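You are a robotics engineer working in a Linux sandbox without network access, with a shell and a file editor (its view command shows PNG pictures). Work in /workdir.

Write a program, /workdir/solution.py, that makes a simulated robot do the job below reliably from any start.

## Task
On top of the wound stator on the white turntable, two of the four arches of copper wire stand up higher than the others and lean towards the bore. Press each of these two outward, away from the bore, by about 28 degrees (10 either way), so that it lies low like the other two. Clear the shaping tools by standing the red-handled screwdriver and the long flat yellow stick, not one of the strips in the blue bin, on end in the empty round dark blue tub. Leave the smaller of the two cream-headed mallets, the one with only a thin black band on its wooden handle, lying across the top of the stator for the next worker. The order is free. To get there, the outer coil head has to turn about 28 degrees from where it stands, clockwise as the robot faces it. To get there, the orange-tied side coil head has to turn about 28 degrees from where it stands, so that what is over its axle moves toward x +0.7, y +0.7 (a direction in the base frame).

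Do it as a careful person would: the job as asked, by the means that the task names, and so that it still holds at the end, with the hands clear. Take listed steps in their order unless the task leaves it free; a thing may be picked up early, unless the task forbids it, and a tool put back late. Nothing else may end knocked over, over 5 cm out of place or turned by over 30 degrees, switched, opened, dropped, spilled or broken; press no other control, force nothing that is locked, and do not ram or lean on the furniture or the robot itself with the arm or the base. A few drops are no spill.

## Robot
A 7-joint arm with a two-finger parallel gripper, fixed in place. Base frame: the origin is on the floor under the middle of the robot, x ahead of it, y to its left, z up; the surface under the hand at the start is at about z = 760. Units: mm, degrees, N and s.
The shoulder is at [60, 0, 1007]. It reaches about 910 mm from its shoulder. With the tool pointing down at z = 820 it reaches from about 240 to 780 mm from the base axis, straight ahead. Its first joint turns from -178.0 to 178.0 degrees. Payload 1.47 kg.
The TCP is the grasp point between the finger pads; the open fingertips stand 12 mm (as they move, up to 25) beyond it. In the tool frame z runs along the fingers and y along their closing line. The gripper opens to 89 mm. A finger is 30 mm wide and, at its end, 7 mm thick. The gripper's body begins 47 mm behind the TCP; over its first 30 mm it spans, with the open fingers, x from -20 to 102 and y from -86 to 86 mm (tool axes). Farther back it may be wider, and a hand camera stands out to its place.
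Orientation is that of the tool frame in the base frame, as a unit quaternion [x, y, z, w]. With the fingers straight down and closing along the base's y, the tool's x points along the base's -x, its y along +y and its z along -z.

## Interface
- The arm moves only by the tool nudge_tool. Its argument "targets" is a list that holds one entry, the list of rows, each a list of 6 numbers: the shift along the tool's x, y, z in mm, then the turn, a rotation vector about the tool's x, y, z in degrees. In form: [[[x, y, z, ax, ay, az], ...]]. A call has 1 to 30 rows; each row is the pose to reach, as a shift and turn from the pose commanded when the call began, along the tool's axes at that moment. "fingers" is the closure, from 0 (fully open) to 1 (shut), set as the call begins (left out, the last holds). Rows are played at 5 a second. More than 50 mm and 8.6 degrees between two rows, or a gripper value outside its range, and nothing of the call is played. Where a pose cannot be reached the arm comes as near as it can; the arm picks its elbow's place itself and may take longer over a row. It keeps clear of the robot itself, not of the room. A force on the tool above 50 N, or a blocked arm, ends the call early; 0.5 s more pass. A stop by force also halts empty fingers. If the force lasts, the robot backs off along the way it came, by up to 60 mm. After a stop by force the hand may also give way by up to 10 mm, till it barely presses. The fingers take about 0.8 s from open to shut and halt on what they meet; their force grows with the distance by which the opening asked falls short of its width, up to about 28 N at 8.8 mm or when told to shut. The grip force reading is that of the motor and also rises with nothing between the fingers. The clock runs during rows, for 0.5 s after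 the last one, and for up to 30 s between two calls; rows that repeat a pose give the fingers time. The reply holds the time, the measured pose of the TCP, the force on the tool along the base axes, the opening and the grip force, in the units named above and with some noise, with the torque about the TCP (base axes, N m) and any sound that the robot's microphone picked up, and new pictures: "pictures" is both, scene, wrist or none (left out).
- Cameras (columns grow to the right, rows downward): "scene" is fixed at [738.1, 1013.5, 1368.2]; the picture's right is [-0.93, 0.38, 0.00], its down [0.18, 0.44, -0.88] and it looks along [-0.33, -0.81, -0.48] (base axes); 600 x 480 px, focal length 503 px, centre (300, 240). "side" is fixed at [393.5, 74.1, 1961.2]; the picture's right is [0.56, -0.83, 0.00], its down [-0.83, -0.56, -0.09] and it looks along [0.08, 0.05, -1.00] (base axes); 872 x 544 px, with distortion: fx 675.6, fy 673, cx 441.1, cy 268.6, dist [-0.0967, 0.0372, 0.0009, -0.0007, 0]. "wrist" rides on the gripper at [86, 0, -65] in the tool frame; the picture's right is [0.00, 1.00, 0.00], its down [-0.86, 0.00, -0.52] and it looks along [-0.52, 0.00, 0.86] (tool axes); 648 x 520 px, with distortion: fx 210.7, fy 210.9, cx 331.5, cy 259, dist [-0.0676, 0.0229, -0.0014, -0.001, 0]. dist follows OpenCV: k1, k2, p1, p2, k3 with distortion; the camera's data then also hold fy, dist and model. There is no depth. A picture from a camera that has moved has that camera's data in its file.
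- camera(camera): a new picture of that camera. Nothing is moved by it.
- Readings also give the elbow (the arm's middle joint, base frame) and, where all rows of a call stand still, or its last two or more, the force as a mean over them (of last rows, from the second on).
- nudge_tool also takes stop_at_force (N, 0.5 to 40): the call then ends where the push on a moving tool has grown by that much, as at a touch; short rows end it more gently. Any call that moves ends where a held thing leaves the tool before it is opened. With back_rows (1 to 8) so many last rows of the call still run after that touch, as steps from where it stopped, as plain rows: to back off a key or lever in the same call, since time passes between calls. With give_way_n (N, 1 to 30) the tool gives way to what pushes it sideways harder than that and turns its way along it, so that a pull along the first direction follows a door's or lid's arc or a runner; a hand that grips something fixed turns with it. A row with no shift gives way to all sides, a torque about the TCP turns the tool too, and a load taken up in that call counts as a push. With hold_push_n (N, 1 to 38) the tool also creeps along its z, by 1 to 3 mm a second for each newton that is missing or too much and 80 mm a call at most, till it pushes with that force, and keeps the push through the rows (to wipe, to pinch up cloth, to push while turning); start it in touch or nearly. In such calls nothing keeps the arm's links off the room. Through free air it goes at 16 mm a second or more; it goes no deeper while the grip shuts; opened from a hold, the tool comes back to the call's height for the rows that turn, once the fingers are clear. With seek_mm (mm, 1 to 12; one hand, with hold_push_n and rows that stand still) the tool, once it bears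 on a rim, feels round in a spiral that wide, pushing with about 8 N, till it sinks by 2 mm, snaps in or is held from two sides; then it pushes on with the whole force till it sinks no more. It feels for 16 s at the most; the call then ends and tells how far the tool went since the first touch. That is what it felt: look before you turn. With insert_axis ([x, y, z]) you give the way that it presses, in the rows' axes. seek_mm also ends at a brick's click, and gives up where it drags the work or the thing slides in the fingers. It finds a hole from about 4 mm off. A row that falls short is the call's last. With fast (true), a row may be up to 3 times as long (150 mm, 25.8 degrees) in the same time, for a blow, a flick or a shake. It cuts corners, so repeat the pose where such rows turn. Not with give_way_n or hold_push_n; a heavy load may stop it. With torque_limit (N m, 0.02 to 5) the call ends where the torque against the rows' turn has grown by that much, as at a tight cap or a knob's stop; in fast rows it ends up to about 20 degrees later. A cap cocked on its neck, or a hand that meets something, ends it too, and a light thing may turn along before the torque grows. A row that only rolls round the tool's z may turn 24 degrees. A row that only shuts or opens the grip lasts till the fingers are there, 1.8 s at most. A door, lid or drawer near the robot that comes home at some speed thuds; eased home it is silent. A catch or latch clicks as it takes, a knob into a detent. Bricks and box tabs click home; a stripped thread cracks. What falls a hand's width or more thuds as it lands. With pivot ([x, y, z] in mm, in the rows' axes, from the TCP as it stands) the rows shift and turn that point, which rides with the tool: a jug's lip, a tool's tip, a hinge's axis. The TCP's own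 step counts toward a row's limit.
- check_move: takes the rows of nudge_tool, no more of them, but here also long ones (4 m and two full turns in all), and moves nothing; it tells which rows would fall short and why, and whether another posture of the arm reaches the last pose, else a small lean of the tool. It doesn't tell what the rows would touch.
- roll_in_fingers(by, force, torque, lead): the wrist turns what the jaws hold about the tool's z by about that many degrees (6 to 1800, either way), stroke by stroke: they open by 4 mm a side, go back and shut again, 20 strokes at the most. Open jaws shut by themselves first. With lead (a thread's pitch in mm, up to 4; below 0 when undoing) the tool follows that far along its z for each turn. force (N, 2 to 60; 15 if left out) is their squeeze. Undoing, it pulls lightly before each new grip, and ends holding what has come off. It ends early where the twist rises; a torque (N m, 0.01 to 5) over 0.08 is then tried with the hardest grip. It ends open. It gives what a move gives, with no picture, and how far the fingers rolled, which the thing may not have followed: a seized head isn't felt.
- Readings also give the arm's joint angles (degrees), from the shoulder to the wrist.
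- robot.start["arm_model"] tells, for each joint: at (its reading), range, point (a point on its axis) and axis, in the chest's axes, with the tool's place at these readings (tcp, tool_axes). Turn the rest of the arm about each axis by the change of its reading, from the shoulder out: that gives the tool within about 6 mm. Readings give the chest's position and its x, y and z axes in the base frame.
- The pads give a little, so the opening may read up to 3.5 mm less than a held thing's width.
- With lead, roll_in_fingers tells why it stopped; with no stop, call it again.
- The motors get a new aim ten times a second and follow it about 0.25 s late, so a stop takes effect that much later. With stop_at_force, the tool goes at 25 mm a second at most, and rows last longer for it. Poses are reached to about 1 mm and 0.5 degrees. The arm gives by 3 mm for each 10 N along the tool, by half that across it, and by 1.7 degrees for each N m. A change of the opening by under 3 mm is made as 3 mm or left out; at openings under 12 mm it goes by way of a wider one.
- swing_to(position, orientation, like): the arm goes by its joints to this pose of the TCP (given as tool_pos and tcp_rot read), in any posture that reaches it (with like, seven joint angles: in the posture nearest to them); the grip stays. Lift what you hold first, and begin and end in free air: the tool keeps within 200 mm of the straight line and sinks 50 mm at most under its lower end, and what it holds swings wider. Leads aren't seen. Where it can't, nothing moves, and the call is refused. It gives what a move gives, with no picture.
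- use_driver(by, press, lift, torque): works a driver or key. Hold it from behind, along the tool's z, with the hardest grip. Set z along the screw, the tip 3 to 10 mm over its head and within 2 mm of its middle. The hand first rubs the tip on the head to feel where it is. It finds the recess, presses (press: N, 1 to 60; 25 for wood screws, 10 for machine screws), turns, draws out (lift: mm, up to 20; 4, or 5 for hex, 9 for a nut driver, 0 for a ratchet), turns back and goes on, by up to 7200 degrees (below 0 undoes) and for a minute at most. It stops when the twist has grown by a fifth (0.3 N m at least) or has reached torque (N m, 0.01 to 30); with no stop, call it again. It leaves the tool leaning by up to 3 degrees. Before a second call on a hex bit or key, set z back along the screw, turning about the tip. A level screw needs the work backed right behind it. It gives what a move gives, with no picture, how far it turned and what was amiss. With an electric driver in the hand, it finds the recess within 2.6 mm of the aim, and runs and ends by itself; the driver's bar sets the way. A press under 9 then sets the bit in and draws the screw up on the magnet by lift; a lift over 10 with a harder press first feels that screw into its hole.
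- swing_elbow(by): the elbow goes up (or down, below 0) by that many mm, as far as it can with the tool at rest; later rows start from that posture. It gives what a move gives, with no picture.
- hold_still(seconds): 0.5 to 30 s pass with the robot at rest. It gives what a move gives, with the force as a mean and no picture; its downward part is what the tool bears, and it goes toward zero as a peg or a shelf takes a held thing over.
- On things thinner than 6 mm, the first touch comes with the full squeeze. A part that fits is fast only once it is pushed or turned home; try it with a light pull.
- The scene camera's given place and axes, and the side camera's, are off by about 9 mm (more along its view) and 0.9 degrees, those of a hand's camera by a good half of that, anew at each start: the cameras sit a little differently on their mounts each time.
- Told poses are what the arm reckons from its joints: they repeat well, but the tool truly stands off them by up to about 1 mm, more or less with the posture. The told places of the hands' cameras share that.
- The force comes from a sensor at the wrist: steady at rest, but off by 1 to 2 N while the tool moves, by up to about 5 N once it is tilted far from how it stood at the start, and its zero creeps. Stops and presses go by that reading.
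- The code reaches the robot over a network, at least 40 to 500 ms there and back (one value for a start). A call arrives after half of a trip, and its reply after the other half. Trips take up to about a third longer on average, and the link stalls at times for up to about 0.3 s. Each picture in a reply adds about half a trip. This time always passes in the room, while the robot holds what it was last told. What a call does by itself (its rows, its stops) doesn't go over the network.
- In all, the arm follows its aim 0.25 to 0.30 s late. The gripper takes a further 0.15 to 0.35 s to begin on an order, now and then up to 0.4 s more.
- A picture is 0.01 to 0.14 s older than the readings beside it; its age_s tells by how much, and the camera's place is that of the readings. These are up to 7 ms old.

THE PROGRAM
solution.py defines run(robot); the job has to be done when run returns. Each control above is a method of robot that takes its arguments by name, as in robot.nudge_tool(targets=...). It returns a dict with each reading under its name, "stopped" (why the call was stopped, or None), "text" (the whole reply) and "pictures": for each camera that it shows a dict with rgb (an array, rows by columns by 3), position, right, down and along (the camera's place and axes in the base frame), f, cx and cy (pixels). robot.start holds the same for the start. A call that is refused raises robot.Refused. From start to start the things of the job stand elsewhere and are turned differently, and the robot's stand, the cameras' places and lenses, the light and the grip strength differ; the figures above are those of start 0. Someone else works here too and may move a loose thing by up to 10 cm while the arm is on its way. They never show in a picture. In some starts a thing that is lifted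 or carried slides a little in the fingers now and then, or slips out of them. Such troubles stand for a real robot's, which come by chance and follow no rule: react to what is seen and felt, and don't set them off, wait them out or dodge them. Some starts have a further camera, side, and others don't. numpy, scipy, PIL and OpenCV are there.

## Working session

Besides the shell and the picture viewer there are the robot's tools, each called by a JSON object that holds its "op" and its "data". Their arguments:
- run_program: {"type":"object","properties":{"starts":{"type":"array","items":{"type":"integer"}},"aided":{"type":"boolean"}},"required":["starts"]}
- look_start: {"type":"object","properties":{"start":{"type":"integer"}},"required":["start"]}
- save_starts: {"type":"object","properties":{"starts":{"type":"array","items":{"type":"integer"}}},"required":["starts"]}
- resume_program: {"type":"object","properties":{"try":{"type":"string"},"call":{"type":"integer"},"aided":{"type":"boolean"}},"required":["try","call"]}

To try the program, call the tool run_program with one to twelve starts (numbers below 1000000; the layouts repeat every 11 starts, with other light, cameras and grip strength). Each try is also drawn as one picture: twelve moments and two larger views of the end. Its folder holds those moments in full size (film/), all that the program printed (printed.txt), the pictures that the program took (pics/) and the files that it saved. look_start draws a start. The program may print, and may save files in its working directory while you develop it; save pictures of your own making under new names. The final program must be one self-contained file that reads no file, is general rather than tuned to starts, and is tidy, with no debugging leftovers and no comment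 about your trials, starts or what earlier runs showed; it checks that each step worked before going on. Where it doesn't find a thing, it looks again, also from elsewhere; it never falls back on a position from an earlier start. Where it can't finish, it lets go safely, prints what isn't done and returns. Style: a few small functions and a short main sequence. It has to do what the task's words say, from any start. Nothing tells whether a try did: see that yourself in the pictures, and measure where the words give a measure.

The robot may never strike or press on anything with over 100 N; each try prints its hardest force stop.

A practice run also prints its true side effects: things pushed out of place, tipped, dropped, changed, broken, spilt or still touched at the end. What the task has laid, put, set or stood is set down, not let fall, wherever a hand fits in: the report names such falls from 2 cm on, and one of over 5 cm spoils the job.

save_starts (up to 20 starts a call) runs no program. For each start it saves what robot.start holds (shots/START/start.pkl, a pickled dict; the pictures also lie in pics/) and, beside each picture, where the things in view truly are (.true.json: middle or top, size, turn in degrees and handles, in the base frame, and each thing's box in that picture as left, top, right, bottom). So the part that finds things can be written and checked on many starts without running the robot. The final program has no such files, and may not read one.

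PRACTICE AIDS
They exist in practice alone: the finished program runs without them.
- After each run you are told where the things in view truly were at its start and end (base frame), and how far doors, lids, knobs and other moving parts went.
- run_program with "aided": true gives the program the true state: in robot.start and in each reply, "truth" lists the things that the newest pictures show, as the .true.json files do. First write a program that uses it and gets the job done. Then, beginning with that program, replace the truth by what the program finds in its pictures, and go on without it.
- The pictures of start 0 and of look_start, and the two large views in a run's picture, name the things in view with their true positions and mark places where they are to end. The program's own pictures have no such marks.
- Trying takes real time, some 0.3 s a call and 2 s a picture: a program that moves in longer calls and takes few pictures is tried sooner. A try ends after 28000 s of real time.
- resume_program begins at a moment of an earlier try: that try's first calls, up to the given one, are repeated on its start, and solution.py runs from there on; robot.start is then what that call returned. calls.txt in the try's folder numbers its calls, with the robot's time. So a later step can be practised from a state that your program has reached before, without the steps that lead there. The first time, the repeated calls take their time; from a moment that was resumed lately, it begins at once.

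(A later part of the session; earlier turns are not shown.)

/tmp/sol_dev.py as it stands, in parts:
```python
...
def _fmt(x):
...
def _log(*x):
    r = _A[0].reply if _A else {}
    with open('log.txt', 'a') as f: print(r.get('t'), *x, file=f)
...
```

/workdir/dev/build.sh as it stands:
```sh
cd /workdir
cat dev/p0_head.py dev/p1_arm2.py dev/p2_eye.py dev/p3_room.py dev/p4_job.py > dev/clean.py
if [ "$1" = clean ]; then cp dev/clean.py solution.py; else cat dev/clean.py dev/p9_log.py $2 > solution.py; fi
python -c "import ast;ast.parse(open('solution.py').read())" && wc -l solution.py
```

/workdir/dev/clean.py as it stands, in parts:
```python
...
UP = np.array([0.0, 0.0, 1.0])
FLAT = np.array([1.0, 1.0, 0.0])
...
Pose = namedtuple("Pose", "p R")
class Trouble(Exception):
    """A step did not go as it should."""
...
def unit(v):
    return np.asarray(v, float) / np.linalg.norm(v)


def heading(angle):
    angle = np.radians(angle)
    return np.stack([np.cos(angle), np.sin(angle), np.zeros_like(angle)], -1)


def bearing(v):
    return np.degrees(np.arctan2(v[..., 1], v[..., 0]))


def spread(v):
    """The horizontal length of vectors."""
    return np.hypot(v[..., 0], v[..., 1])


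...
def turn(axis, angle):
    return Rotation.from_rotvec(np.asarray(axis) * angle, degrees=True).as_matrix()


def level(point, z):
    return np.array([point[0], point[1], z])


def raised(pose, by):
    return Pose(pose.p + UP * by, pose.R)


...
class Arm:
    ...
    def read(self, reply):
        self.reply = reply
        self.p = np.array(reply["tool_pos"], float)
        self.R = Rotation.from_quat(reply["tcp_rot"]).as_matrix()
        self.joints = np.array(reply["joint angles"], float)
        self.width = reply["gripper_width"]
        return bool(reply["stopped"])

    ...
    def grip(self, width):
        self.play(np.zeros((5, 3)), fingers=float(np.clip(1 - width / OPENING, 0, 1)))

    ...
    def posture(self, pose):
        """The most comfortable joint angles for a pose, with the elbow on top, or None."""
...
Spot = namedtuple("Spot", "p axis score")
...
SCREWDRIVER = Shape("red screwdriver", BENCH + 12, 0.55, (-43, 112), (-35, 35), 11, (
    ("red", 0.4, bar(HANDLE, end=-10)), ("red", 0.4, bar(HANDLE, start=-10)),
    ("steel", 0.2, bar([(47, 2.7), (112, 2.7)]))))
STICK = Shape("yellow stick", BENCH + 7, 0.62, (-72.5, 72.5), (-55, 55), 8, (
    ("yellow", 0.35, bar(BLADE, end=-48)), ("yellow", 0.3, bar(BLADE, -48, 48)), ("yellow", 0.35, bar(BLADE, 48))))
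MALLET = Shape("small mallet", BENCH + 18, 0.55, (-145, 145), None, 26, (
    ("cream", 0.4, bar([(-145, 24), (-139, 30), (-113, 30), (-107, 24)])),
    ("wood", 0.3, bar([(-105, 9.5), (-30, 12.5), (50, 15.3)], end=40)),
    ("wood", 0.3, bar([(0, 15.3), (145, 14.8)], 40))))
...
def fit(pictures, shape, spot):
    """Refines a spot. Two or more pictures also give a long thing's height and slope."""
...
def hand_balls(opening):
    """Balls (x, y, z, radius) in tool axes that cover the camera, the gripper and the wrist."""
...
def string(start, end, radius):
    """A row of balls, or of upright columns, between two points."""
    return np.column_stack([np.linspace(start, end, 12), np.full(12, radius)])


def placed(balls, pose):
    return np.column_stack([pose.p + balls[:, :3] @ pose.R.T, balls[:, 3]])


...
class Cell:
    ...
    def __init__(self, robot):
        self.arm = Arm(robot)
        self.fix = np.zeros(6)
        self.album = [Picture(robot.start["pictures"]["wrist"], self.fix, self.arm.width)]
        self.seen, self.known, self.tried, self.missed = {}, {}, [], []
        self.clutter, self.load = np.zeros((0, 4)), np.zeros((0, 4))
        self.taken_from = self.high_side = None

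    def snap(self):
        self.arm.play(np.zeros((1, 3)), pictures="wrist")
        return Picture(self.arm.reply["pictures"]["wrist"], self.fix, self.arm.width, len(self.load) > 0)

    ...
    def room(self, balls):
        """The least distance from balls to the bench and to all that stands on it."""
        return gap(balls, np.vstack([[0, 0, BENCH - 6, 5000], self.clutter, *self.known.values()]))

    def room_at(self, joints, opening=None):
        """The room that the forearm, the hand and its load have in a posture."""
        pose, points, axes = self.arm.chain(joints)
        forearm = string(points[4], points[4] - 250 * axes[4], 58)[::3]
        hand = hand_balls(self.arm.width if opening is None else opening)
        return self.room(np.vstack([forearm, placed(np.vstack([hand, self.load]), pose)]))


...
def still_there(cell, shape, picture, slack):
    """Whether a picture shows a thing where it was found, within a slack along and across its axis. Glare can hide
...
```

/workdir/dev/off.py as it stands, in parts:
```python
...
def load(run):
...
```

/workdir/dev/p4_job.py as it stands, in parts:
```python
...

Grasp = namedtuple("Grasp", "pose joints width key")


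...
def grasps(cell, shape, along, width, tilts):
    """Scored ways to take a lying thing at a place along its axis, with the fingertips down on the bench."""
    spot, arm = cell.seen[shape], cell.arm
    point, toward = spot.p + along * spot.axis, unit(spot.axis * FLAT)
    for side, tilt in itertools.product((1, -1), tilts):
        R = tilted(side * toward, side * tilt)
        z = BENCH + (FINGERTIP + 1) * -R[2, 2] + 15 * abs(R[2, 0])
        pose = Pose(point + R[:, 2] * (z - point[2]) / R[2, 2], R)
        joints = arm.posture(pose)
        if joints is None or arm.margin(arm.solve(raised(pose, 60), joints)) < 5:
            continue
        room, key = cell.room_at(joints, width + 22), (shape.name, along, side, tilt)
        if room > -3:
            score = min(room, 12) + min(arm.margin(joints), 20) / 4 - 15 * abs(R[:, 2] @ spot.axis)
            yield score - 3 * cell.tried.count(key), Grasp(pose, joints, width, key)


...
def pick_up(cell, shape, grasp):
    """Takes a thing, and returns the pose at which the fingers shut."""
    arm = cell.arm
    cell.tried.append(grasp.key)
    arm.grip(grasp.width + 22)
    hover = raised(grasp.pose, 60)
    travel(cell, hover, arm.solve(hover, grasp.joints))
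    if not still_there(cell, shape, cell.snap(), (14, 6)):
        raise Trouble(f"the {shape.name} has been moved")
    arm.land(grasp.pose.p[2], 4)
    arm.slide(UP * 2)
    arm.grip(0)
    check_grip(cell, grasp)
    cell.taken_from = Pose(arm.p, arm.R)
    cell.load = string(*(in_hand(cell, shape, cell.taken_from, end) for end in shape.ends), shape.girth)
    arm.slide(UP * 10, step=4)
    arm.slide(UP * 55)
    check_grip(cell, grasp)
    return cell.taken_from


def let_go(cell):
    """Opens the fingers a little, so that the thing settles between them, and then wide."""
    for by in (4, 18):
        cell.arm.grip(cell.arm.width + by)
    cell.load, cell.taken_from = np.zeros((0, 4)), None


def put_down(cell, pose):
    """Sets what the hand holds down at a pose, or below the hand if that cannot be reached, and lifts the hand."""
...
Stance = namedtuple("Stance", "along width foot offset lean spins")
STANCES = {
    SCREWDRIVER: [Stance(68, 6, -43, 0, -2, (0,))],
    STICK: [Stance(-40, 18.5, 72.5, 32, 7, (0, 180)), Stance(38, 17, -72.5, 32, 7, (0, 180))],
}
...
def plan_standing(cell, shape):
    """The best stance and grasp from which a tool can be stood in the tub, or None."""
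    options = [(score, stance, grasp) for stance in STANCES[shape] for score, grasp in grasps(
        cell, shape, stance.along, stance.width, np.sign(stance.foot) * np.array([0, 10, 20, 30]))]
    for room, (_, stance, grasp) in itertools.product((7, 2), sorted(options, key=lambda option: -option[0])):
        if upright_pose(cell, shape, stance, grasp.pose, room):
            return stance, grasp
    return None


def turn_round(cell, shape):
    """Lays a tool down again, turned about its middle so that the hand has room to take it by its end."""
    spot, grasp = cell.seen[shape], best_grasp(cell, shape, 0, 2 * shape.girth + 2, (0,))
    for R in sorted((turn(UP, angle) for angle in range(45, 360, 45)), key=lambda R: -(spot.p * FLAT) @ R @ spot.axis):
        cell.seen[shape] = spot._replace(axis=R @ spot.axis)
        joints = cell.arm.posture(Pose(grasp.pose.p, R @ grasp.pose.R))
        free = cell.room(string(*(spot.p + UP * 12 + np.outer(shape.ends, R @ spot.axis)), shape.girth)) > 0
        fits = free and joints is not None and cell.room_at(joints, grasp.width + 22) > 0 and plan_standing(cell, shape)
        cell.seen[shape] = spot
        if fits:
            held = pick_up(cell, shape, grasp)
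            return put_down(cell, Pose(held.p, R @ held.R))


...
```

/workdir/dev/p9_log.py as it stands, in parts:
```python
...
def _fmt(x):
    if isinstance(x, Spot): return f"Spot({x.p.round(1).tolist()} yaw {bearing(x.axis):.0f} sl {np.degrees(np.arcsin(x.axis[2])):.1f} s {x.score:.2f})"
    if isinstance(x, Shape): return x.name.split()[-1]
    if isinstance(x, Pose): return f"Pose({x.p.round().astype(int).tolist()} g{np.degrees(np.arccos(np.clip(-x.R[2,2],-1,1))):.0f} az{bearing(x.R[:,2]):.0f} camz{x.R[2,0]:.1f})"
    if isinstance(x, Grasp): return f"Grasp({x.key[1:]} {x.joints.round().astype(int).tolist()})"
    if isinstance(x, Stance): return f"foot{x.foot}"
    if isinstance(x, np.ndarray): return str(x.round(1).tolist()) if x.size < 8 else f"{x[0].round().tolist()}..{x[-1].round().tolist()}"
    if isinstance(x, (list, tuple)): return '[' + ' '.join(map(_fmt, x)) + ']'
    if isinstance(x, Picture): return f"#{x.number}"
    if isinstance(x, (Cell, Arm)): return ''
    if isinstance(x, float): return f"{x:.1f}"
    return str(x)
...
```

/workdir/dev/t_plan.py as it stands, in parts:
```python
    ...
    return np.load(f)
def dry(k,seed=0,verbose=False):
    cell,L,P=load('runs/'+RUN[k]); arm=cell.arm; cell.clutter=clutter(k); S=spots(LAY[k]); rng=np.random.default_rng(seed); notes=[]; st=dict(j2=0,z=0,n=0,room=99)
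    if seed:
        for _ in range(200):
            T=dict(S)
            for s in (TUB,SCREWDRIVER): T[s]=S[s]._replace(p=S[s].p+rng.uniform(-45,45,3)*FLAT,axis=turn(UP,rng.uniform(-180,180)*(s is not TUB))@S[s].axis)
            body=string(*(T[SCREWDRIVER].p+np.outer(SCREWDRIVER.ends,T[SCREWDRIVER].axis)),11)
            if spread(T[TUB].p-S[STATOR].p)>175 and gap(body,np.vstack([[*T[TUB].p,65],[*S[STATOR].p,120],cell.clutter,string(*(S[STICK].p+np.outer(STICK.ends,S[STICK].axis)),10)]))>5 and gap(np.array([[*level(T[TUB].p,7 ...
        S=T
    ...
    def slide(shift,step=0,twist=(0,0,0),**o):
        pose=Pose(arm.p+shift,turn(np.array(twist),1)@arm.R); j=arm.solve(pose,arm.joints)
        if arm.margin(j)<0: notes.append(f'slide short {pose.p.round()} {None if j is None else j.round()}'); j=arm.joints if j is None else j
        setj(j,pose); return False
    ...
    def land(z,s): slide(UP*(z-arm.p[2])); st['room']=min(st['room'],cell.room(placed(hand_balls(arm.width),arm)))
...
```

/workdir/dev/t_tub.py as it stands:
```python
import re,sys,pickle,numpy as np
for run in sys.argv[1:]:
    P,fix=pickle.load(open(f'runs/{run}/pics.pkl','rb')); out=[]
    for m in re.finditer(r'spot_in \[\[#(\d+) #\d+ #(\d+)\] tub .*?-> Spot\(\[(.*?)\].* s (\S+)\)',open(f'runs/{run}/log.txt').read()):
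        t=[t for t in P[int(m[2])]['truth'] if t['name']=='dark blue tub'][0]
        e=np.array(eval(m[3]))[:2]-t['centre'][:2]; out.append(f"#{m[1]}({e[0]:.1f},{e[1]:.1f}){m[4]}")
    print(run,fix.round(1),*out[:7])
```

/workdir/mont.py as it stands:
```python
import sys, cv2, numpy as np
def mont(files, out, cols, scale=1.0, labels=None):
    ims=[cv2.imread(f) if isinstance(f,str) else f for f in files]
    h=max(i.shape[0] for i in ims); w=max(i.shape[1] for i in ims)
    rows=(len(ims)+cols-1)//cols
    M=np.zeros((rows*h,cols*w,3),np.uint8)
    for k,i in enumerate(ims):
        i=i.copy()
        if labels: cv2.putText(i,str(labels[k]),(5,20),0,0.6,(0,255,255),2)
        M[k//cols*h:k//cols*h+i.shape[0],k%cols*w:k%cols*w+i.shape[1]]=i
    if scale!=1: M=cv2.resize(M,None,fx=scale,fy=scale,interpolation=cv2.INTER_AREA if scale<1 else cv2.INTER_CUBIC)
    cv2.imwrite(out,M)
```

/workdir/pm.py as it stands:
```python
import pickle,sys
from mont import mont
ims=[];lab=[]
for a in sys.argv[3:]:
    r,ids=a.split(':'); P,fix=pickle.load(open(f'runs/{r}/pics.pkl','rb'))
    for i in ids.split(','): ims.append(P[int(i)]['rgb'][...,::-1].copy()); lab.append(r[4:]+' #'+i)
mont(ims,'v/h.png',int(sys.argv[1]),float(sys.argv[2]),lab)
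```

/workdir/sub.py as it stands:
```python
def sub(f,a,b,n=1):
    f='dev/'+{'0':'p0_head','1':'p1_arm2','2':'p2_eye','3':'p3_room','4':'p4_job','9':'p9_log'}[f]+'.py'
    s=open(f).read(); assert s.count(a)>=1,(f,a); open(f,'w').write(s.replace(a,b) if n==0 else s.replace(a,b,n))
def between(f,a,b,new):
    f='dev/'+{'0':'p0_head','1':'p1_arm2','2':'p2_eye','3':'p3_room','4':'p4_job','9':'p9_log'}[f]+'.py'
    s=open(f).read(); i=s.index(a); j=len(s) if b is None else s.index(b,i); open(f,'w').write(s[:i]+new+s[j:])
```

```bash
cd /workdir; tail -1 runs/029_start41/log.txt; python dev/t_tub.py 029_start41 | cut -c1-200; python - <<'E'
import pickle
P,fix=pickle.load(open('runs/029_start41/pics.pkl','rb'))
last=None
for i,p in enumerate(P):
    t=[t for t in p['truth'] if t['name'].startswith('yellow slot')]
    if t and (t[0]['centre'],t[0]['yaw'])!=last: last=(t[0]['centre'],t[0]['yaw']); print(i,t[0]['centre'],t[0]['yaw'],t[0].get('tilt'))
print([ (t['name'],t['centre'],t['yaw'],t['size']) for t in P[-1]['truth'] if 'file' in t['name'] or 'slot' in t['name']])
E
python pm.py 3 0.9 029_start41:28,31,40,49,65,81
```

```text
739.2 cpu 95 fix [ 0.2 -1.8  2.1  0.  -0.2 -0.5]
029_start41 [ 0.2 -1.8  2.1  0.  -0.2 -0.5] #12(0.3,-0.3)0.49 #22(0.0,-0.2)0.67 #25(0.1,-0.4)0.68 #34(0.1,-0.4)0.66 #43(0.2,-0.4)0.68 #51(0.2,-0.5)0.68 #59(0.2,-0.4)0.67
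0 [724.0, 37.0, 769.0] -130.0 6
32 [723.0, 36.0, 769.0] -132.0 6
41 [715.0, 23.0, 768.0] -131.0 5
58 [718.0, 21.0, 768.0] -129.0 5
[('yellow slot stick', [718.0, 21.0, 768.0], -129.0, [145.0, 19.0, 3.0]), ('flat file', [707.0, 73.0, 767.0], -52.0, [220.0, 24.0, 17.0]), ('slot wedge', [858.0, -90.0, 765.0], -80.0, [122.0, 5.0, 2.0])]
```

View /workdir/v/h.png

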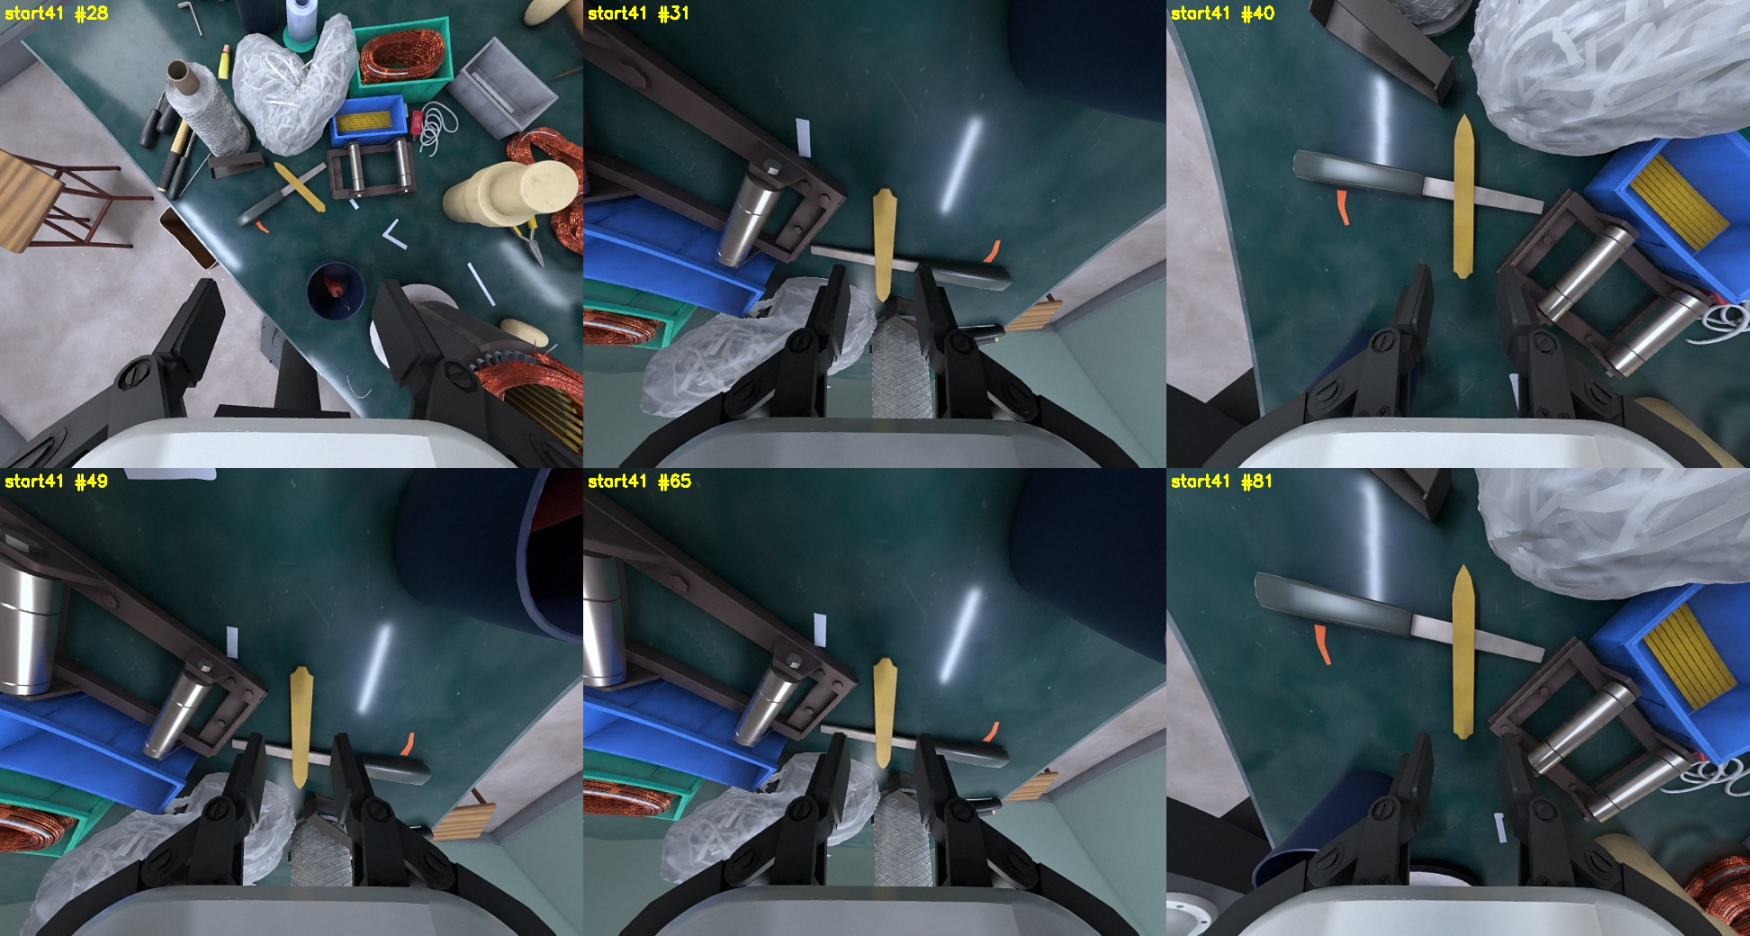

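```bash
cd /workdir; sed -n '/^class Picture/,/^def stereo/p' dev/p2_eye.py | head -120; sed -n '/^def search/,/^def raised_side/p' dev/p2_eye.py; cat dev/off.py
```

```text
class Picture:
    """A wrist picture. `fix` is the camera's mounting error (shift and turn), shared by all pictures."""

    def __init__(self, data, fix, opening, laden=False):
        self.rgb, self.lens, self.fix, self.maps = np.asarray(data["rgb"], np.uint8), data, fix, {}
        self.told = Pose(np.array(data["position"]), np.column_stack([data["right"], data["down"], data["along"]]))
        rows, columns = np.indices(self.rgb.shape[:2])
        u, v = np.abs(columns - data["cx"]) / data["f"], (rows - data["cy"]) / data["fy"]
        fingers = (u > opening / 230 - 0.05) & (v > opening / 500 + 0.55 * (u - 0.2 - opening / 200).clip(0))
        self.clear = np.float32(~fingers & (v < 0.66) & (u >= 0.17 * laden))

    @property
    def pose(self):
        return Pose(self.told.p + self.told.R @ self.fix[:3], self.told.R @ turn(self.fix[3:], 1))

    def sample(self, image, points):
        """The values of a picture-sized image at the places where these points show."""
        lens, (at, R) = self.lens, self.pose
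        seen = np.atleast_2d(((points - at) @ R).T).T.reshape(-1, points.shape[-2], 3)
        x, y = (np.clip(seen[..., k] / np.maximum(seen[..., 2], 1e-3), -9, 9) for k in (0, 1))
        k1, k2, p1, p2, k3 = lens["dist"]
        r2 = x * x + y * y
        scale = 1 + r2 * (k1 + r2 * (k2 + r2 * k3))
        u = (x * scale + 2 * p1 * x * y + p2 * (r2 + 2 * x * x)) * lens["f"] + lens["cx"]
        v = (y * scale + p1 * (r2 + 2 * y * y) + 2 * p2 * x * y) * lens["fy"] + lens["cy"]
        values = cv2.remap(image, np.float32(u), np.float32(v), cv2.INTER_CUBIC)
        return values.reshape(points.shape[:-1] + image.shape[2:])

    def shows(self, colour, points):
        """How well each point has a colour (0 to 1), and whether it is in clear view."""
        if colour not in self.maps:
            light = np.log(cv2.GaussianBlur(np.float32(self.rgb), (0, 0), 0.7) + 8)
            off = (light[..., :2] - light[..., 1:] - COLOURS[colour][:2]) / COLOURS[colour][2:]
            self.maps[colour] = np.float32(np.dstack([self.clear / (1 + (off ** 2).sum(-1) ** 3), self.clear]))
        return np.moveaxis(self.sample(self.maps[colour], points), -1, 0)

    def texture(self, points):
        """The picture resampled at a grid of points, with its shadows lifted, and the part in clear view."""
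        return np.uint8(255 * (self.sample(self.rgb, points) / 255) ** 0.6), self.sample(self.clear, points) > 0.99


def landmarks(picture):
    """Features of the picture laid flat on the bench: places, turns and descriptors."""
    step = (picture.pose.p[2] - BENCH) / 300
    points = grid(level(picture.pose.p, BENCH), 450 * step, step)
    image, clear = picture.texture(points)
    keys, codes = cv2.SIFT_create(1500, contrastThreshold=0.02).detectAndCompute(
        cv2.cvtColor(image, cv2.COLOR_RGB2GRAY), cv2.erode(np.uint8(clear), np.ones((9, 9))))
    places = points[0, 0] + step * np.array([[key.pt[0] - 0.25, key.pt[1] - 0.25, 0] for key in keys]).reshape(-1, 3)
    return places, np.array([key.angle for key in keys]), codes


def shared_rays(pictures):
    """For each pair of pictures, the rays of the features that both show, in the cameras' own axes."""
    marked = [(picture, *landmarks(picture)) for picture in pictures]
    for (a, at_a, turn_a, codes_a), (b, at_b, turn_b, codes_b) in itertools.combinations(marked, 2):
        if min(len(at_a), len(at_b)) < 10 or np.linalg.norm(a.pose.p - b.pose.p) < 40:
            continue
        i, j = np.array([(best.queryIdx, best.trainIdx) for best, second in cv2.BFMatcher().knnMatch(
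            codes_a, codes_b, k=2) if best.distance < 0.75 * second.distance], int).reshape(-1, 2).T
        alike = (spread(at_a[i] - at_b[j]) < 60) & (np.abs(wrap(turn_a[i] - turn_b[j])) < 25)
        yield a, b, (at_a[i[alike]] - a.pose.p) @ a.pose.R, (at_b[j[alike]] - b.pose.p) @ b.pose.R


def calibrate(pictures):
    """Sets the camera's mounting error so that the rays of shared features meet."""
    pairs, fix = list(shared_rays(pictures)), pictures[0].fix

    def misses(guess):
        fix[:] = guess
        errors = [guess / [12, 12, 12, 1, 1, 1]]
        for a, b, rays_a, rays_b in pairs:
            base = unit(b.pose.p - a.pose.p)
            u, v = (rays @ view.pose.R.T / np.linalg.norm(rays, axis=1)[:, None]
                    for view, rays in ((a, rays_a), (b, rays_b)))
            errors.append(a.lens["f"] * (np.cross(u, v) @ base) / np.sqrt(2.02 - (u @ base) ** 2 - (v @ base) ** 2))
        return np.concatenate(errors)

    for scale in (3, 0.5):
        fix[:] = least_squares(misses, fix.copy(), loss="cauchy", f_scale=scale).x


def stereo(a, b, focal=190):
def search(pictures, shape, centre, half, shunned=(), step=3.0):
    """The place and turn near a centre where a shape fits best, roughly. Nearer pictures count more."""
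    points = grid(level(centre, shape.height), half + shape.ends[1], step)
    allowed = np.all([spread(points) < 900, points[..., 0] > 100, spread(points - centre) < half]
                     + [spread(points - place) > 60 for place in shunned], 0)
    nearness = np.array([(500 / np.linalg.norm(points - picture.pose.p, axis=2)) ** 4 for picture in pictures])
    patch, maps, best = grid(np.zeros(3), step * (shape.ends[1] // step + 5), step), {}, Spot(centre, heading(0), 0)
    for colour in {part[0] for part in shape.parts}:
        like, clear = np.sum([picture.shows(colour, points) * near for picture, near in zip(pictures, nearness)], 0)
        maps[colour] = np.float32(like / np.maximum(clear, 0.01))
    for angle in [0] if shape in (STATOR, TUB) else range(0, 360, 5):
        x, y = patch @ heading(angle), patch @ heading(angle + 90)
        scores = allowed * joint(shape, [cv2.filter2D(maps[colour], -1, stencil(distance(x, y)))
                                         for colour, _, distance in shape.parts])
        if scores.max() > best.score:
            best = Spot(points.reshape(-1, 3)[scores.argmax()], heading(angle), scores.max())
    return best


def flat_score(pictures, shape):
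    """A function that tells how well a shape fits the pictures at a place and with an axis."""
    x, y, _ = grid(np.zeros(3), shape.ends[1] + 10, 1.5).reshape(-1, 3).T
    parts = [(colour, stencil(distance(x, y))) for colour, _, distance in shape.parts]
    parts = [(colour, np.column_stack([x, y])[weights != 0], weights[weights != 0]) for colour, weights in parts]
    return lambda p, axis: joint(shape, [contrast(pictures, colour, p + xy @ [axis, unit(np.cross(UP, axis))], weights)
                                         for colour, xy, weights in parts])


def tub_score(pictures):
    """The same for the tub, whose outline is its rim on the far side and its foot on the near side."""
    offsets = np.repeat([-5, -3, -1, 1, 3, 5], 90)
    outward = heading(np.tile(np.arange(0, 360, 4.0), 6))
    weights = -np.sign(offsets) / (offsets > 0).sum()

    def score(picture, p):
        near = outward @ (picture.pose.p - p) > TUB_RADIUS
        points = p + outward * (TUB_RADIUS - TUB_TAPER * near + offsets)[:, None] - np.outer(near, UP) * (TUB_RIM - BENCH)
        return contrast([picture], "navy", points, weights)

    return lambda p, axis: np.mean([score(picture, p) for picture in pictures])


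def fit(pictures, shape, spot):
    """Refines a spot. Two or more pictures also give a long thing's height and slope."""
    score = tub_score(pictures) if shape is TUB else flat_score(pictures, shape)
    count = 2 if shape in (STATOR, TUB) else 5 if len(pictures) > 1 else 3

    def moved(change):
        x, y, swing, rise, slope = np.r_[change, np.zeros(5 - count)]
        return spot.p + [x, y, rise], unit(turn(UP, swing) @ spot.axis + UP * np.radians(slope))

    simplex = np.vstack([np.zeros(count), 3 * np.eye(count)]) - 3 / (count + 1)
    best = minimize(lambda change: -score(*moved(change)), np.zeros(count), method="Nelder-Mead",
                    options=dict(initial_simplex=simplex, xatol=0.1, fatol=1e-4, maxfev=500))
    return Spot(*moved(best.x), -best.fun)


def spot_in(pictures, shape, centre, half):
    """Searches and refines, trying a long thing either way round."""
    rough = search(pictures, shape, centre, half)
    ways = (1, -1) if shape in (SCREWDRIVER, STICK) else (1,)
    return max((fit(pictures, shape, rough._replace(axis=way * rough.axis)) for way in ways), key=lambda s: s.score)


def raised_side(points, centre):
import pickle,sys
exec(open('dev/clean.py').read())
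sys.path.insert(0,'.')
from mont import mont
def load(run):
    P,fix=pickle.load(open(run+'/pics.pkl','rb'))
    k=int(run.split('start')[1])
    class R_:
        start=pickle.load(open(f'shots/{k%11}/start.pkl','rb')); Refused=KeyError
    cell=Cell(R_); cell.fix[:]=fix
    class L:
        def __getitem__(s,i):
            if isinstance(i,slice): return [s[j] for j in range(i.start,i.stop)]
            d=P[i]
            try: return Picture(d,cell.fix,d['width'],d.get('laden',False))
            except TypeError: return Picture(d,cell.fix,d['width'])
    return cell,L(),P
```

```bash
cd /workdir; sh dev/build.sh clean >/dev/null; sh dev/build.sh; cat > dev/t_ref.py <<'E'
exec(open('dev/off.py').read())
import re,glob
from multiprocessing import Pool
def one(run):
    cell,L,P=load(run); log=open(run+'/log.txt').read(); out=[]
    for m in re.finditer(r'spot_in \[\[#(\d+) #\d+ #\d+\] (stick|screwdriver|mallet) .*? 130\] -> Spot\((\[.*?\]) yaw (\S+) sl (\S+) s.*\n(?:.*plan_standing.*\n)?.*glance \[#(\d+)\]',log):
        n,g=int(m[1]),int(m[6]); shape={'stick':STICK,'screwdriver':SCREWDRIVER,'mallet':MALLET}[m[2]]
        key={'stick':'yellow slot','screwdriver':'red screw','mallet':'small nylon'}[m[2]]
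        t0,t=[[t for t in P[k]['truth'] if t['name'].startswith(key)][0] for k in (n,g)]
        if np.abs(np.array(t0['centre'])-t['centre']).max()>1: continue
        sl=np.radians(float(m[5])); spot=Spot(np.array(eval(m[3])),heading(float(m[4]))*np.cos(sl)+UP*np.sin(sl),1)
        row=[]
        for s in (spot,fit(L[n:n+3]+[L[g]],shape,spot),fit(L[n:n+3]+[L[g]]*3,shape,spot)):
            d=s.p-t['centre']; a=unit(s.axis*FLAT)
            row+= [d@a,d@np.cross(UP,a),d[2],(bearing(a)-t['yaw']+90)%180-90,np.degrees(np.arcsin(s.axis[2]))]
        out.append((m[2],row))
    return out
with Pool(4) as p: R=sum(p.map(one,[r for r in sorted(glob.glob('runs/02[24569]_*')) if glob.glob(r+'/pics.pkl')]),[])
np.set_printoptions(precision=1,suppress=True,linewidth=200)
for k in ('stick','screwdriver','mallet'):
    A=np.array([r for n,r in R if n==k]); print(k,len(A),'along across z yaw slope')
    for j in range(3): B=A[:,5*j:5*j+5]; print('  mean',B.mean(0),'sd',B.std(0),'maxdev',np.abs(B-B.mean(0)).max(0))
E
nproc; OMP_NUM_THREADS=1 timeout 570 python dev/t_ref.py
```

```text
1057 solution.py
2
stick 49 along across z yaw slope
  mean [ 0.4 -0.  -1.2  0.2  5.9] sd [0.9 0.9 4.3 0.4 1.9] maxdev [2.  1.8 8.4 0.8 5. ]
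  mean [ 0.6 -0.1 -1.4  0.2  5. ] sd [0.8 0.8 3.1 0.3 1. ] maxdev [1.8 1.6 6.2 0.8 2.6]
  mean [ 0.6 -0.1 -1.8  0.2  4.6] sd [0.8 0.8 2.8 0.3 1.3] maxdev [1.8 1.5 6.1 1.  4.6]
screwdriver 42 along across z yaw slope
  mean [-34.6   0.2   4.5   0.1  -3.7] sd [0.8 0.6 1.7 0.3 0.9] maxdev [1.9 1.3 4.5 0.9 2.2]
  mean [-34.4   0.1   5.2  -0.   -5. ] sd [0.8 0.5 1.5 0.4 1.1] maxdev [1.9 1.  4.6 0.8 2.9]
  mean [-34.3   0.    5.1  -0.1  -5.5] sd [0.8 0.6 1.6 0.4 1.3] maxdev [1.8 1.2 4.6 0.8 3.2]
mallet 42 along across z yaw slope
  mean [ 3.4  0.2  7.  -0.3 -5.7] sd [0.8 0.7 2.6 0.5 0.6] maxdev [2.7 1.3 4.8 0.7 1.2]
  mean [ 3.1  0.1  6.2 -0.4 -5.3] sd [0.7 0.6 1.7 0.2 0.5] maxdev [1.9 1.2 3.6 0.6 0.9]
  mean [ 3.2  0.   6.  -0.4 -5.4] sd [0.7 0.6 1.6 0.2 0.5] maxdev [1.8 1.2 3.5 0.5 1.2]
```

```bash
cd /workdir; python - <<'E'
from sub import *
sub('3',"        self.taken_from = self.high_side = None","        self.closeups = self.taken_from = self.high_side = None")
sub('3',"""            cell.seen[shape] = spot
            return pictures""","""            cell.seen[shape], cell.closeups = spot, pictures
            return pictures""")
sub('4','''Grasp = namedtuple("Grasp", "pose joints width key")
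''','''Grasp = namedtuple("Grasp", "pose joints width keys")
TAKING_PLAY, LEAVING_PLAY = 14, 22
''')
sub('4',"""        room, key = cell.room_at(joints, width + 22), (shape.name, along, side, tilt)
""","""        room, keys = cell.room_at(joints, width + TAKING_PLAY), [(shape.name, along), (shape.name, side, tilt)]
""")
sub('4',"yield score - 3 * cell.tried.count(key), Grasp(pose, joints, width, key)","yield score - 3 * sum(map(cell.tried.count, keys)), Grasp(pose, joints, width, keys)")
sub('4',"""    cell.tried.append(grasp.key)
    arm.grip(grasp.width + 22)""","""    cell.tried += grasp.keys
    arm.grip(grasp.width + TAKING_PLAY)""")
sub('4',"""    if not still_there(cell, shape, cell.snap(), (14, 6)):
        raise Trouble(f"the {shape.name} has been moved")
    arm.land(grasp.pose.p[2], 4)
    arm.slide(UP * 2)
""","""    picture = cell.snap()
    if not still_there(cell, shape, picture, (14, 4.5)):
        raise Trouble(f"the {shape.name} has been moved")
    cell.seen[shape] = fit(cell.closeups + [picture], shape, cell.seen[shape])
    arm.land(grasp.pose.p[2], 4)
    arm.slide(UP * 0.8)
""")
sub('4',"for by in (4, 18):","for by in (4, LEAVING_PLAY - 4):")
sub('4',"width + 22","width + LEAVING_PLAY",0)
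sub('4',"""    hand, body, options = hand_balls(stance.width + LEAVING_PLAY), string(foot, foot + 140 * axis, shape.girth), []
""","""    opening, options = stance.width + LEAVING_PLAY, []
    hand, body = hand_balls(opening), string(foot, foot + 140 * axis, shape.girth)
""")
sub('4',"min(cell.room_at(low, stance.width + LEAVING_PLAY) for low in path[:2])","min(cell.room_at(low, opening) for low in path[:2])")
sub('4',"""        fits = free and joints is not None and cell.room_at(joints, grasp.width + LEAVING_PLAY) > 0 and plan_standing(cell, shape)
""","""        free = free and joints is not None and cell.room_at(joints, grasp.width + LEAVING_PLAY) > 0
        fits = free and plan_standing(cell, shape)
""")
sub('4',"[Stance(68, 6, -43, 0, -2, (0,))]","[Stance(along, 6, -43, 0, -3, (0,)) for along in (68, 82)]")
sub('4',"[Stance(-40, 18.5, 72.5, 32, 7, (0, 180)), Stance(38, 17, -72.5, 32, 7, (0, 180))]","[Stance(along, 18, -72.5 * np.sign(along), 32, 7, (0, 180)) for along in (-40, -32, 38, -48)]")
sub('4',"""    options = [(score, stance, grasp) for stance in STANCES[shape] for score, grasp in grasps(
        cell, shape, stance.along, stance.width, np.sign(stance.foot) * np.array([0, 10, 20, 30]))]
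""","""    options = [(score - rank, stance, grasp) for rank, stance in enumerate(STANCES[shape]) for score, grasp in grasps(
        cell, shape, stance.along, stance.width, np.sign(stance.foot) * np.array([0, 10, 20, 30]))]
""")
sub('9','''return f"Grasp({x.key[1:]} ''','''return f"Grasp({x.keys[0][1]} {x.keys[1][1]} {x.keys[1][2]} ''')
E
cat > dev/f1.py <<'E'

_pick = pick_up; _DONE = []
def pick_up(cell, shape, grasp):
    held = _pick(cell, shape, grasp)
    if shape is STICK and not _DONE:
        _DONE.append(1); rng = np.random.default_rng(int(time.time()))
        for _ in range(300):
            shift = level(rng.uniform(-110, 110, 2), 0); R = turn(UP, rng.uniform(-60, 60))
            pose = Pose(held.p + shift, R @ held.R); j = cell.arm.posture(pose)
            if j is None or not 70 < spread(shift) < 110 or shift @ cell.seen[shape].axis > -65: continue
            load, cell.load = cell.load, np.zeros((0, 4))
            ok = cell.room_at(j, 40) > 8 and cell.room(placed(load, raised(pose, 25))) > 12
            cell.load = load
            if ok: break
        else: return held
        put_down(cell, pose); _log('FAULT laid flat', _fmt(pose))
        raise Trouble('injected')
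    return held
E
sh dev/build.sh; OMP_NUM_THREADS=1 timeout 560 python dev/t_plan.py 0 2>&1 | tail -40 | cut -c1-220
```

```text
1062 solution.py
multiprocessing.pool.RemoteTraceback: 
"""
Traceback (most recent call last):
  File "/workdir/dev/t_plan.py", line 59, in dry
    try: step(cell,*a); break
         ~~~~^^^^^^^^^
  File "<string>", line 893, in stand_tool
  File "<string>", line 738, in pick_up
TypeError: unsupported operand type(s) for +: 'NoneType' and 'list'
"""

The above exception was the direct cause of the following exception:

Traceback (most recent call last):
  File "/workdir/dev/t_plan.py", line 70, in <module>
    for r in p.starmap(dry,[(*j,len(sys.argv)>3) for j in jobs],1): print(r[:330])
             ~~~~~~~~~^^^^^^^^^^^^^^^^^^^^^^^^^^^^^^^^^^^^^^^^^^^^
TypeError: unsupported operand type(s) for +: 'NoneType' and 'list'
```

```bash
cd /workdir; sed -i 's/^def dry(/fit=lambda pictures,shape,spot: spot\nCell.closeups=property(lambda s:[],lambda s,v:None)\ndef dry(/' dev/t_plan.py; OMP_NUM_THREADS=1 timeout 560 python dev/t_plan.py 0 2>&1 | tail -12 | cut -c1-220
```

```text
0/0 j2 -40 z 1220 moves 119 room -2 cpu 5 ['red g81 cam1 r34', 'yel g102 cam1 r18']
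1/0 j2 -49 z 1220 moves 106 room -2 cpu 8 ['red g81 cam-1 r20', 'yel g92 cam-1 r16']
2/0 j2 -49 z 1220 moves 105 room -2 cpu 7 ['red g91 cam1 r15', 'yel g102 cam1 r18']
3/0 j2 -46 z 1220 moves 142 room -2 cpu 8 ['put down', '!the hand has no room to take the red screwdriver to the tub', 'red g81 cam1 r20', 'yel g102 cam1 r18']
4/0 j2 -42 z 1220 moves 113 room 1 cpu 8 ['red g91 cam1 r15', 'yel g102 cam1 r18']
5/0 j2 -49 z 1220 moves 113 room -2 cpu 5 ['red g71 cam1 r39', 'yel g102 cam1 r18']
6/0 j2 -43 z 1220 moves 107 room -2 cpu 8 ['red g91 cam1 r15', 'yel g102 cam1 r18']
7/0 j2 -43 z 1220 moves 103 room -2 cpu 7 ['red g91 cam1 r15', 'yel g102 cam1 r18']
8/0 j2 -48 z 1220 moves 107 room -2 cpu 7 ['red g91 cam1 r15', 'yel g92 cam1 r16']
9/0 j2 -35 z 1223 moves 112 room -2 cpu 6 ['red g91 cam1 r15', 'yel g102 cam1 r18']
10/0 j2 -40 z 1220 moves 120 room -2 cpu 7 ['red g81 cam1 r20', 'yel g102 cam1 r18']
```

```bash
cd /workdir; python - <<'E'
from sub import *
sub('4',"""    options = [(score - rank, stance, grasp) for rank, stance in enumerate(STANCES[shape]) for score, grasp in grasps(
        cell, shape, stance.along, stance.width, np.sign(stance.foot) * np.array([0, 10, 20, 30]))]
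""","""    tilts = np.array([0, 10, 20, 30])
    options = [(score - 2.5 * rank, stance, grasp) for rank, stance in enumerate(STANCES[shape])
               for score, grasp in grasps(cell, shape, stance.along, stance.width, np.sign(stance.foot) * tilts)]
""")
E
sh dev/build.sh
```

```text
1063 solution.py
```

{"op": "run_program", "data": {"starts": [41,38,44], "aided": true}}

```text
start 41: the program ran to its end; ended at 480 s after 252 calls; force stops 0; side effects: none; picture: runs/030_start41/film.png
truly, at the start (base frame, mm): outer coil head middle [438.0, -271.0, 971.0], turned to -28.0 degrees (shut -30.0, open 14.0); orange-tied side coil head middle [473.0, -226.0, 973.0], turned to -28.0 degrees (shut -30.0, open 14.0); red screwdriver middle [570.0, 103.0, 769.0], turned -46.0 degrees; dark blue tub middle [535.0, -35.0, 803.0], turned -106.0 degrees; yellow slot stick middle [724.0, 37.0, 769.0], turned -130.0 degrees; small nylon mallet middle [330.0, -407.0, 774.0], turned 161.0 degrees; wound stator middle [435.0, -226.0, 872.0], turned -180.0 degrees; inner coil head middle [438.0, -181.0, 964.0], turned to -0.0 degrees (shut -30.0, open 36.0); untied side coil head middle [393.0, -226.0, 964.0], turned to -0.0 degrees (shut -30.0, open 14.0)
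truly, at the end (base frame, mm): outer coil head middle [437.0, -282.0, 961.0], turned to 0.8 degrees (shut -30.0, open 14.0); orange-tied side coil head middle [483.0, -228.0, 966.0], turned to -4.9 degrees (shut -30.0, open 14.0); red screwdriver middle [535.0, -36.0, 841.0], turned -38.0 degrees; dark blue tub middle [535.0, -35.0, 803.0], turned -106.0 degrees; yellow slot stick middle [516.0, 0.0, 833.0], turned 117.0 degrees; small nylon mallet middle [421.0, -244.0, 983.0], turned -139.0 degrees; wound stator middle [435.0, -226.0, 872.0], turned 178.0 degrees; untied side coil head middle [393.0, -225.0, 964.0], turned to -0.3 degrees (shut -30.0, open 14.0); inner coil head middle [440.0, -182.0, 964.0], turned to -0.2 degrees (shut -30.0, open 36.0); turntable middle [439.0, -226.0, 776.0], turned to -1.9 degrees (shut 0.0, open 360.0); insulation paper strip middle [539.0, -375.0, 760.0], its own corners [[582.0, -340.0, 760.0], [493.0, -405.0, 760.0], [497.0, -410.0, 760.0], [586.0, -346.0, 760.0]], 100% lying open; nylon shaping mandrel middle [714.0, -313.0, 832.0], turned -135.0 degrees; insulation paper strip middle [271.0, -340.0, 760.0], its own corners [[242.0, -290.0, 760.0], [235.0, -295.0, 760.0], [299.0, -391.0, 760.0], [307.0, -386.0, 760.0]], 100% lying open
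truly, parts that move: outer coil head turns from -30 (shut) to 14 (open) degrees: -28 at the start, -28 to 0.8 on the way, 0.8 at the end; orange-tied side coil head turns from -30 (shut) to 14 (open) degrees: -28 at the start, -28 to -4.9 on the way, -4.9 at the end; inner coil head turns from -30 (shut) to 36 (open) degrees: -0 at the start, -0.2 to -0 on the way, -0.2 at the end; untied side coil head turns from -30 (shut) to 14 (open) degrees: -0 at the start, -0.3 to -0 on the way, -0.3 at the end; turntable turns from 0 (shut) to 360 (open) degrees: 0 at the start, -4.3 to 3.8 on the way, -1.9 at the end; long-nose pliers handle turns from 0 (shut) to 32 (open) degrees: 0 at the start, 0 to 0 on the way, 0 at the end; cradle roller turns from 0 (shut) to 360 (open) degrees: -0 at the start, -0 to -0 on the way, -0 at the end; tongs arm turns from 0 (shut) to 17 (open) degrees: -0 at the start, -0 to -0 on the way, -0 at the end

start 38: the program ran to its end; ended at 509 s after 274 calls; force stops 0; side effects: none; picture: runs/030_start38/film.png
truly, at the start (base frame, mm): outer coil head middle [501.0, 118.0, 971.0], turned to -28.0 degrees (shut -30.0, open 14.0); orange-tied side coil head middle [494.0, 174.0, 973.0], turned to -28.0 degrees (shut -30.0, open 14.0); red screwdriver middle [326.0, 371.0, 769.0], turned -96.0 degrees; dark blue tub middle [423.0, 348.0, 803.0], turned -18.0 degrees; yellow slot stick middle [486.0, 538.0, 769.0], turned -85.0 degrees; small nylon mallet middle [521.0, -54.0, 774.0], turned -154.0 degrees; wound stator middle [468.0, 148.0, 872.0], turned -135.0 degrees; inner coil head middle [438.0, 182.0, 964.0], turned to -0.0 degrees (shut -30.0, open 36.0); untied side coil head middle [438.0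, 118.0, 964.0], turned to -0.0 degrees (shut -30.0, open 14.0); orange tie scrap middle [372.0, 528.0, 760.0], its own corners [[367.0, 543.0, 760.0], [367.0, 528.0, 760.0], [377.0, 512.0, 760.0], [376.0, 543.0, 760.0]], 100% lying open
truly, at the end (base frame, mm): outer coil head middle [510.0, 112.0, 962.0], turned to 0.2 degrees (shut -30.0, open 14.0); orange-tied side coil head middle [501.0, 183.0, 964.0], turned to -1.2 degrees (shut -30.0, open 14.0); red screwdriver middle [444.0, 415.0, 841.0], turned -22.0 degrees; dark blue tub middle [443.0, 415.0, 803.0], turned -17.0 degrees; yellow slot stick middle [429.0, 436.0, 818.0], turned 71.0 degrees; small nylon mallet middle [473.0, 126.0, 982.0], turned -89.0 degrees; wound stator middle [468.0, 148.0, 872.0], turned -134.0 degrees; untied side coil head middle [439.0, 117.0, 964.0], turned to -0.2 degrees (shut -30.0, open 14.0); inner coil head middle [438.0, 181.0, 964.0], turned to -0.1 degrees (shut -30.0, open 36.0); turntable middle [470.0, 150.0, 776.0], turned to 1.4 degrees (shut 0.0, open 360.0); insulation paper strip middle [647.0, 116.0, 760.0], its own corners [[652.0, 171.0, 760.0], [635.0, 62.0, 760.0], [641.0, 61.0, 760.0], [659.0, 170.0, 760.0]], 100% lying open; nylon shaping mandrel middle [726.0, 283.0, 832.0], turned -90.0 degrees; insulation paper strip middle [432.0, -49.0, 760.0], its own corners [[376.0, -33.0, 760.0], [375.0, -42.0, 760.0], [488.0, -65.0, 760.0], [490.0, -56.0, 760.0]], 100% lying open
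truly, parts that move: outer coil head turns from -30 (shut) to 14 (open) degrees: -28 at the start, -28 to 0.2 on the way, 0.2 at the end; orange-tied side coil head turns from -30 (shut) to 14 (open) degrees: -28 at the start, -28 to -1.2 on the way, -1.2 at the end; inner coil head turns from -30 (shut) to 36 (open) degrees: -0 at the start, -0.2 to -0 on the way, -0.1 at the end; untied side coil head turns from -30 (shut) to 14 (open) degrees: -0 at the start, -0.2 to -0 on the way, -0.2 at the end; turntable turns from 0 (shut) to 360 (open) degrees: 0 at the start, -0.9 to 5 on the way, 1.4 at the end; long-nose pliers handle turns from 0 (shut) to 32 (open) degrees: 0 at the start, 0 to 0 on the way, 0 at the end; cradle roller turns from 0 (shut) to 360 (open) degrees: -0 at the start, -0 to -0 on the way, -0 at the end; tongs arm turns from 0 (shut) to 17 (open) degrees: -0 at the start, -0 to -0 on the way, -0 at the end

start 44: the program ran to its end; ended at 418 s after 205 calls; force stops 0; side effects: none; picture: runs/030_start44/film.png
truly, at the start (base frame, mm): outer coil head middle [551.0, 68.0, 971.0], turned to -28.0 degrees (shut -30.0, open 14.0); orange-tied side coil head middle [544.0, 124.0, 973.0], turned to -28.0 degrees (shut -30.0, open 14.0); red screwdriver middle [394.0, 444.0, 769.0], turned 2.0 degrees; dark blue tub middle [462.0, 310.0, 803.0], turned 91.0 degrees; yellow slot stick middle [536.0, 487.0, 769.0], turned -85.0 degrees; small nylon mallet middle [571.0, -104.0, 774.0], turned -154.0 degrees; wound stator middle [518.0, 98.0, 872.0], turned -135.0 degrees; untied side coil head middle [488.0, 68.0, 964.0], turned to -0.0 degrees (shut -30.0, open 14.0); inner coil head middle [488.0, 132.0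, 964.0], turned to -0.0 degrees (shut -30.0, open 36.0); thread offcut middle [340.0, 77.0, 761.0]; insulation paper strip middle [482.0, -99.0, 760.0], its own corners [[426.0, -84.0, 760.0], [424.0, -92.0, 760.0], [538.0, -115.0, 760.0], [540.0, -106.0, 760.0]], 100% lying open; turntable middle [520.0, 100.0, 776.0], turned to 0.0 degrees (shut 0.0, open 360.0)
truly, at the end (base frame, mm): outer coil head middle [561.0, 64.0, 962.0], turned to -0.3 degrees (shut -30.0, open 14.0); orange-tied side coil head middle [550.0, 133.0, 965.0], turned to -3.1 degrees (shut -30.0, open 14.0); red screwdriver middle [466.0, 309.0, 841.0], turned 101.0 degrees; dark blue tub middle [462.0, 310.0, 803.0], turned 91.0 degrees; yellow slot stick middle [421.0, 321.0, 836.0], turned 164.0 degrees; small nylon mallet middle [522.0, 77.0, 982.0], turned -87.0 degrees; wound stator middle [518.0, 97.0, 872.0], turned -131.0 degrees; untied side coil head middle [490.0, 66.0, 964.0], turned to -0.3 degrees (shut -30.0, open 14.0); inner coil head middle [487.0, 129.0, 964.0], turned to -0.2 degrees (shut -30.0, open 36.0); turntable middle [520.0, 100.0, 776.0], turned to 3.6 degrees (shut 0.0, open 360.0); insulation paper strip middle [482.0, -99.0, 760.0], its own corners [[426.0, -84.0, 760.0], [424.0, -92.0, 760.0], [538.0, -115.0, 760.0], [540.0, -106.0, 760.0]], 100% lying open; insulation paper strip middle [697.0, 66.0, 760.0], its own corners [[702.0, 121.0, 760.0], [685.0, 12.0, 760.0], [691.0, 11.0, 760.0], [709.0, 120.0, 760.0]], 100% lying open; thread offcut middle [340.0, 77.0, 761.0]
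truly, parts that move: outer coil head turns from -30 (shut) to 14 (open) degrees: -28 at the start, -28 to -0.3 on the way, -0.3 at the end; orange-tied side coil head turns from -30 (shut) to 14 (open) degrees: -28 at the start, -28 to -3.1 on the way, -3.1 at the end; untied side coil head turns from -30 (shut) to 14 (open) degrees: -0 at the start, -0.3 to -0 on the way, -0.3 at the end; inner coil head turns from -30 (shut) to 36 (open) degrees: -0 at the start, -0.2 to -0 on the way, -0.2 at the end; turntable turns from 0 (shut) to 360 (open) degrees: 0 at the start, -2 to 4.2 on the way, 3.6 at the end; long-nose pliers handle turns from 0 (shut) to 32 (open) degrees: 0 at the start, 0 to 0 on the way, 0 at the end; cradle roller turns from 0 (shut) to 360 (open) degrees: -0 at the start, -0 to -0 on the way, -0 at the end; tongs arm turns from 0 (shut) to 17 (open) degrees: -0 at the start, -0 to -0 on the way, -0 at the end
```

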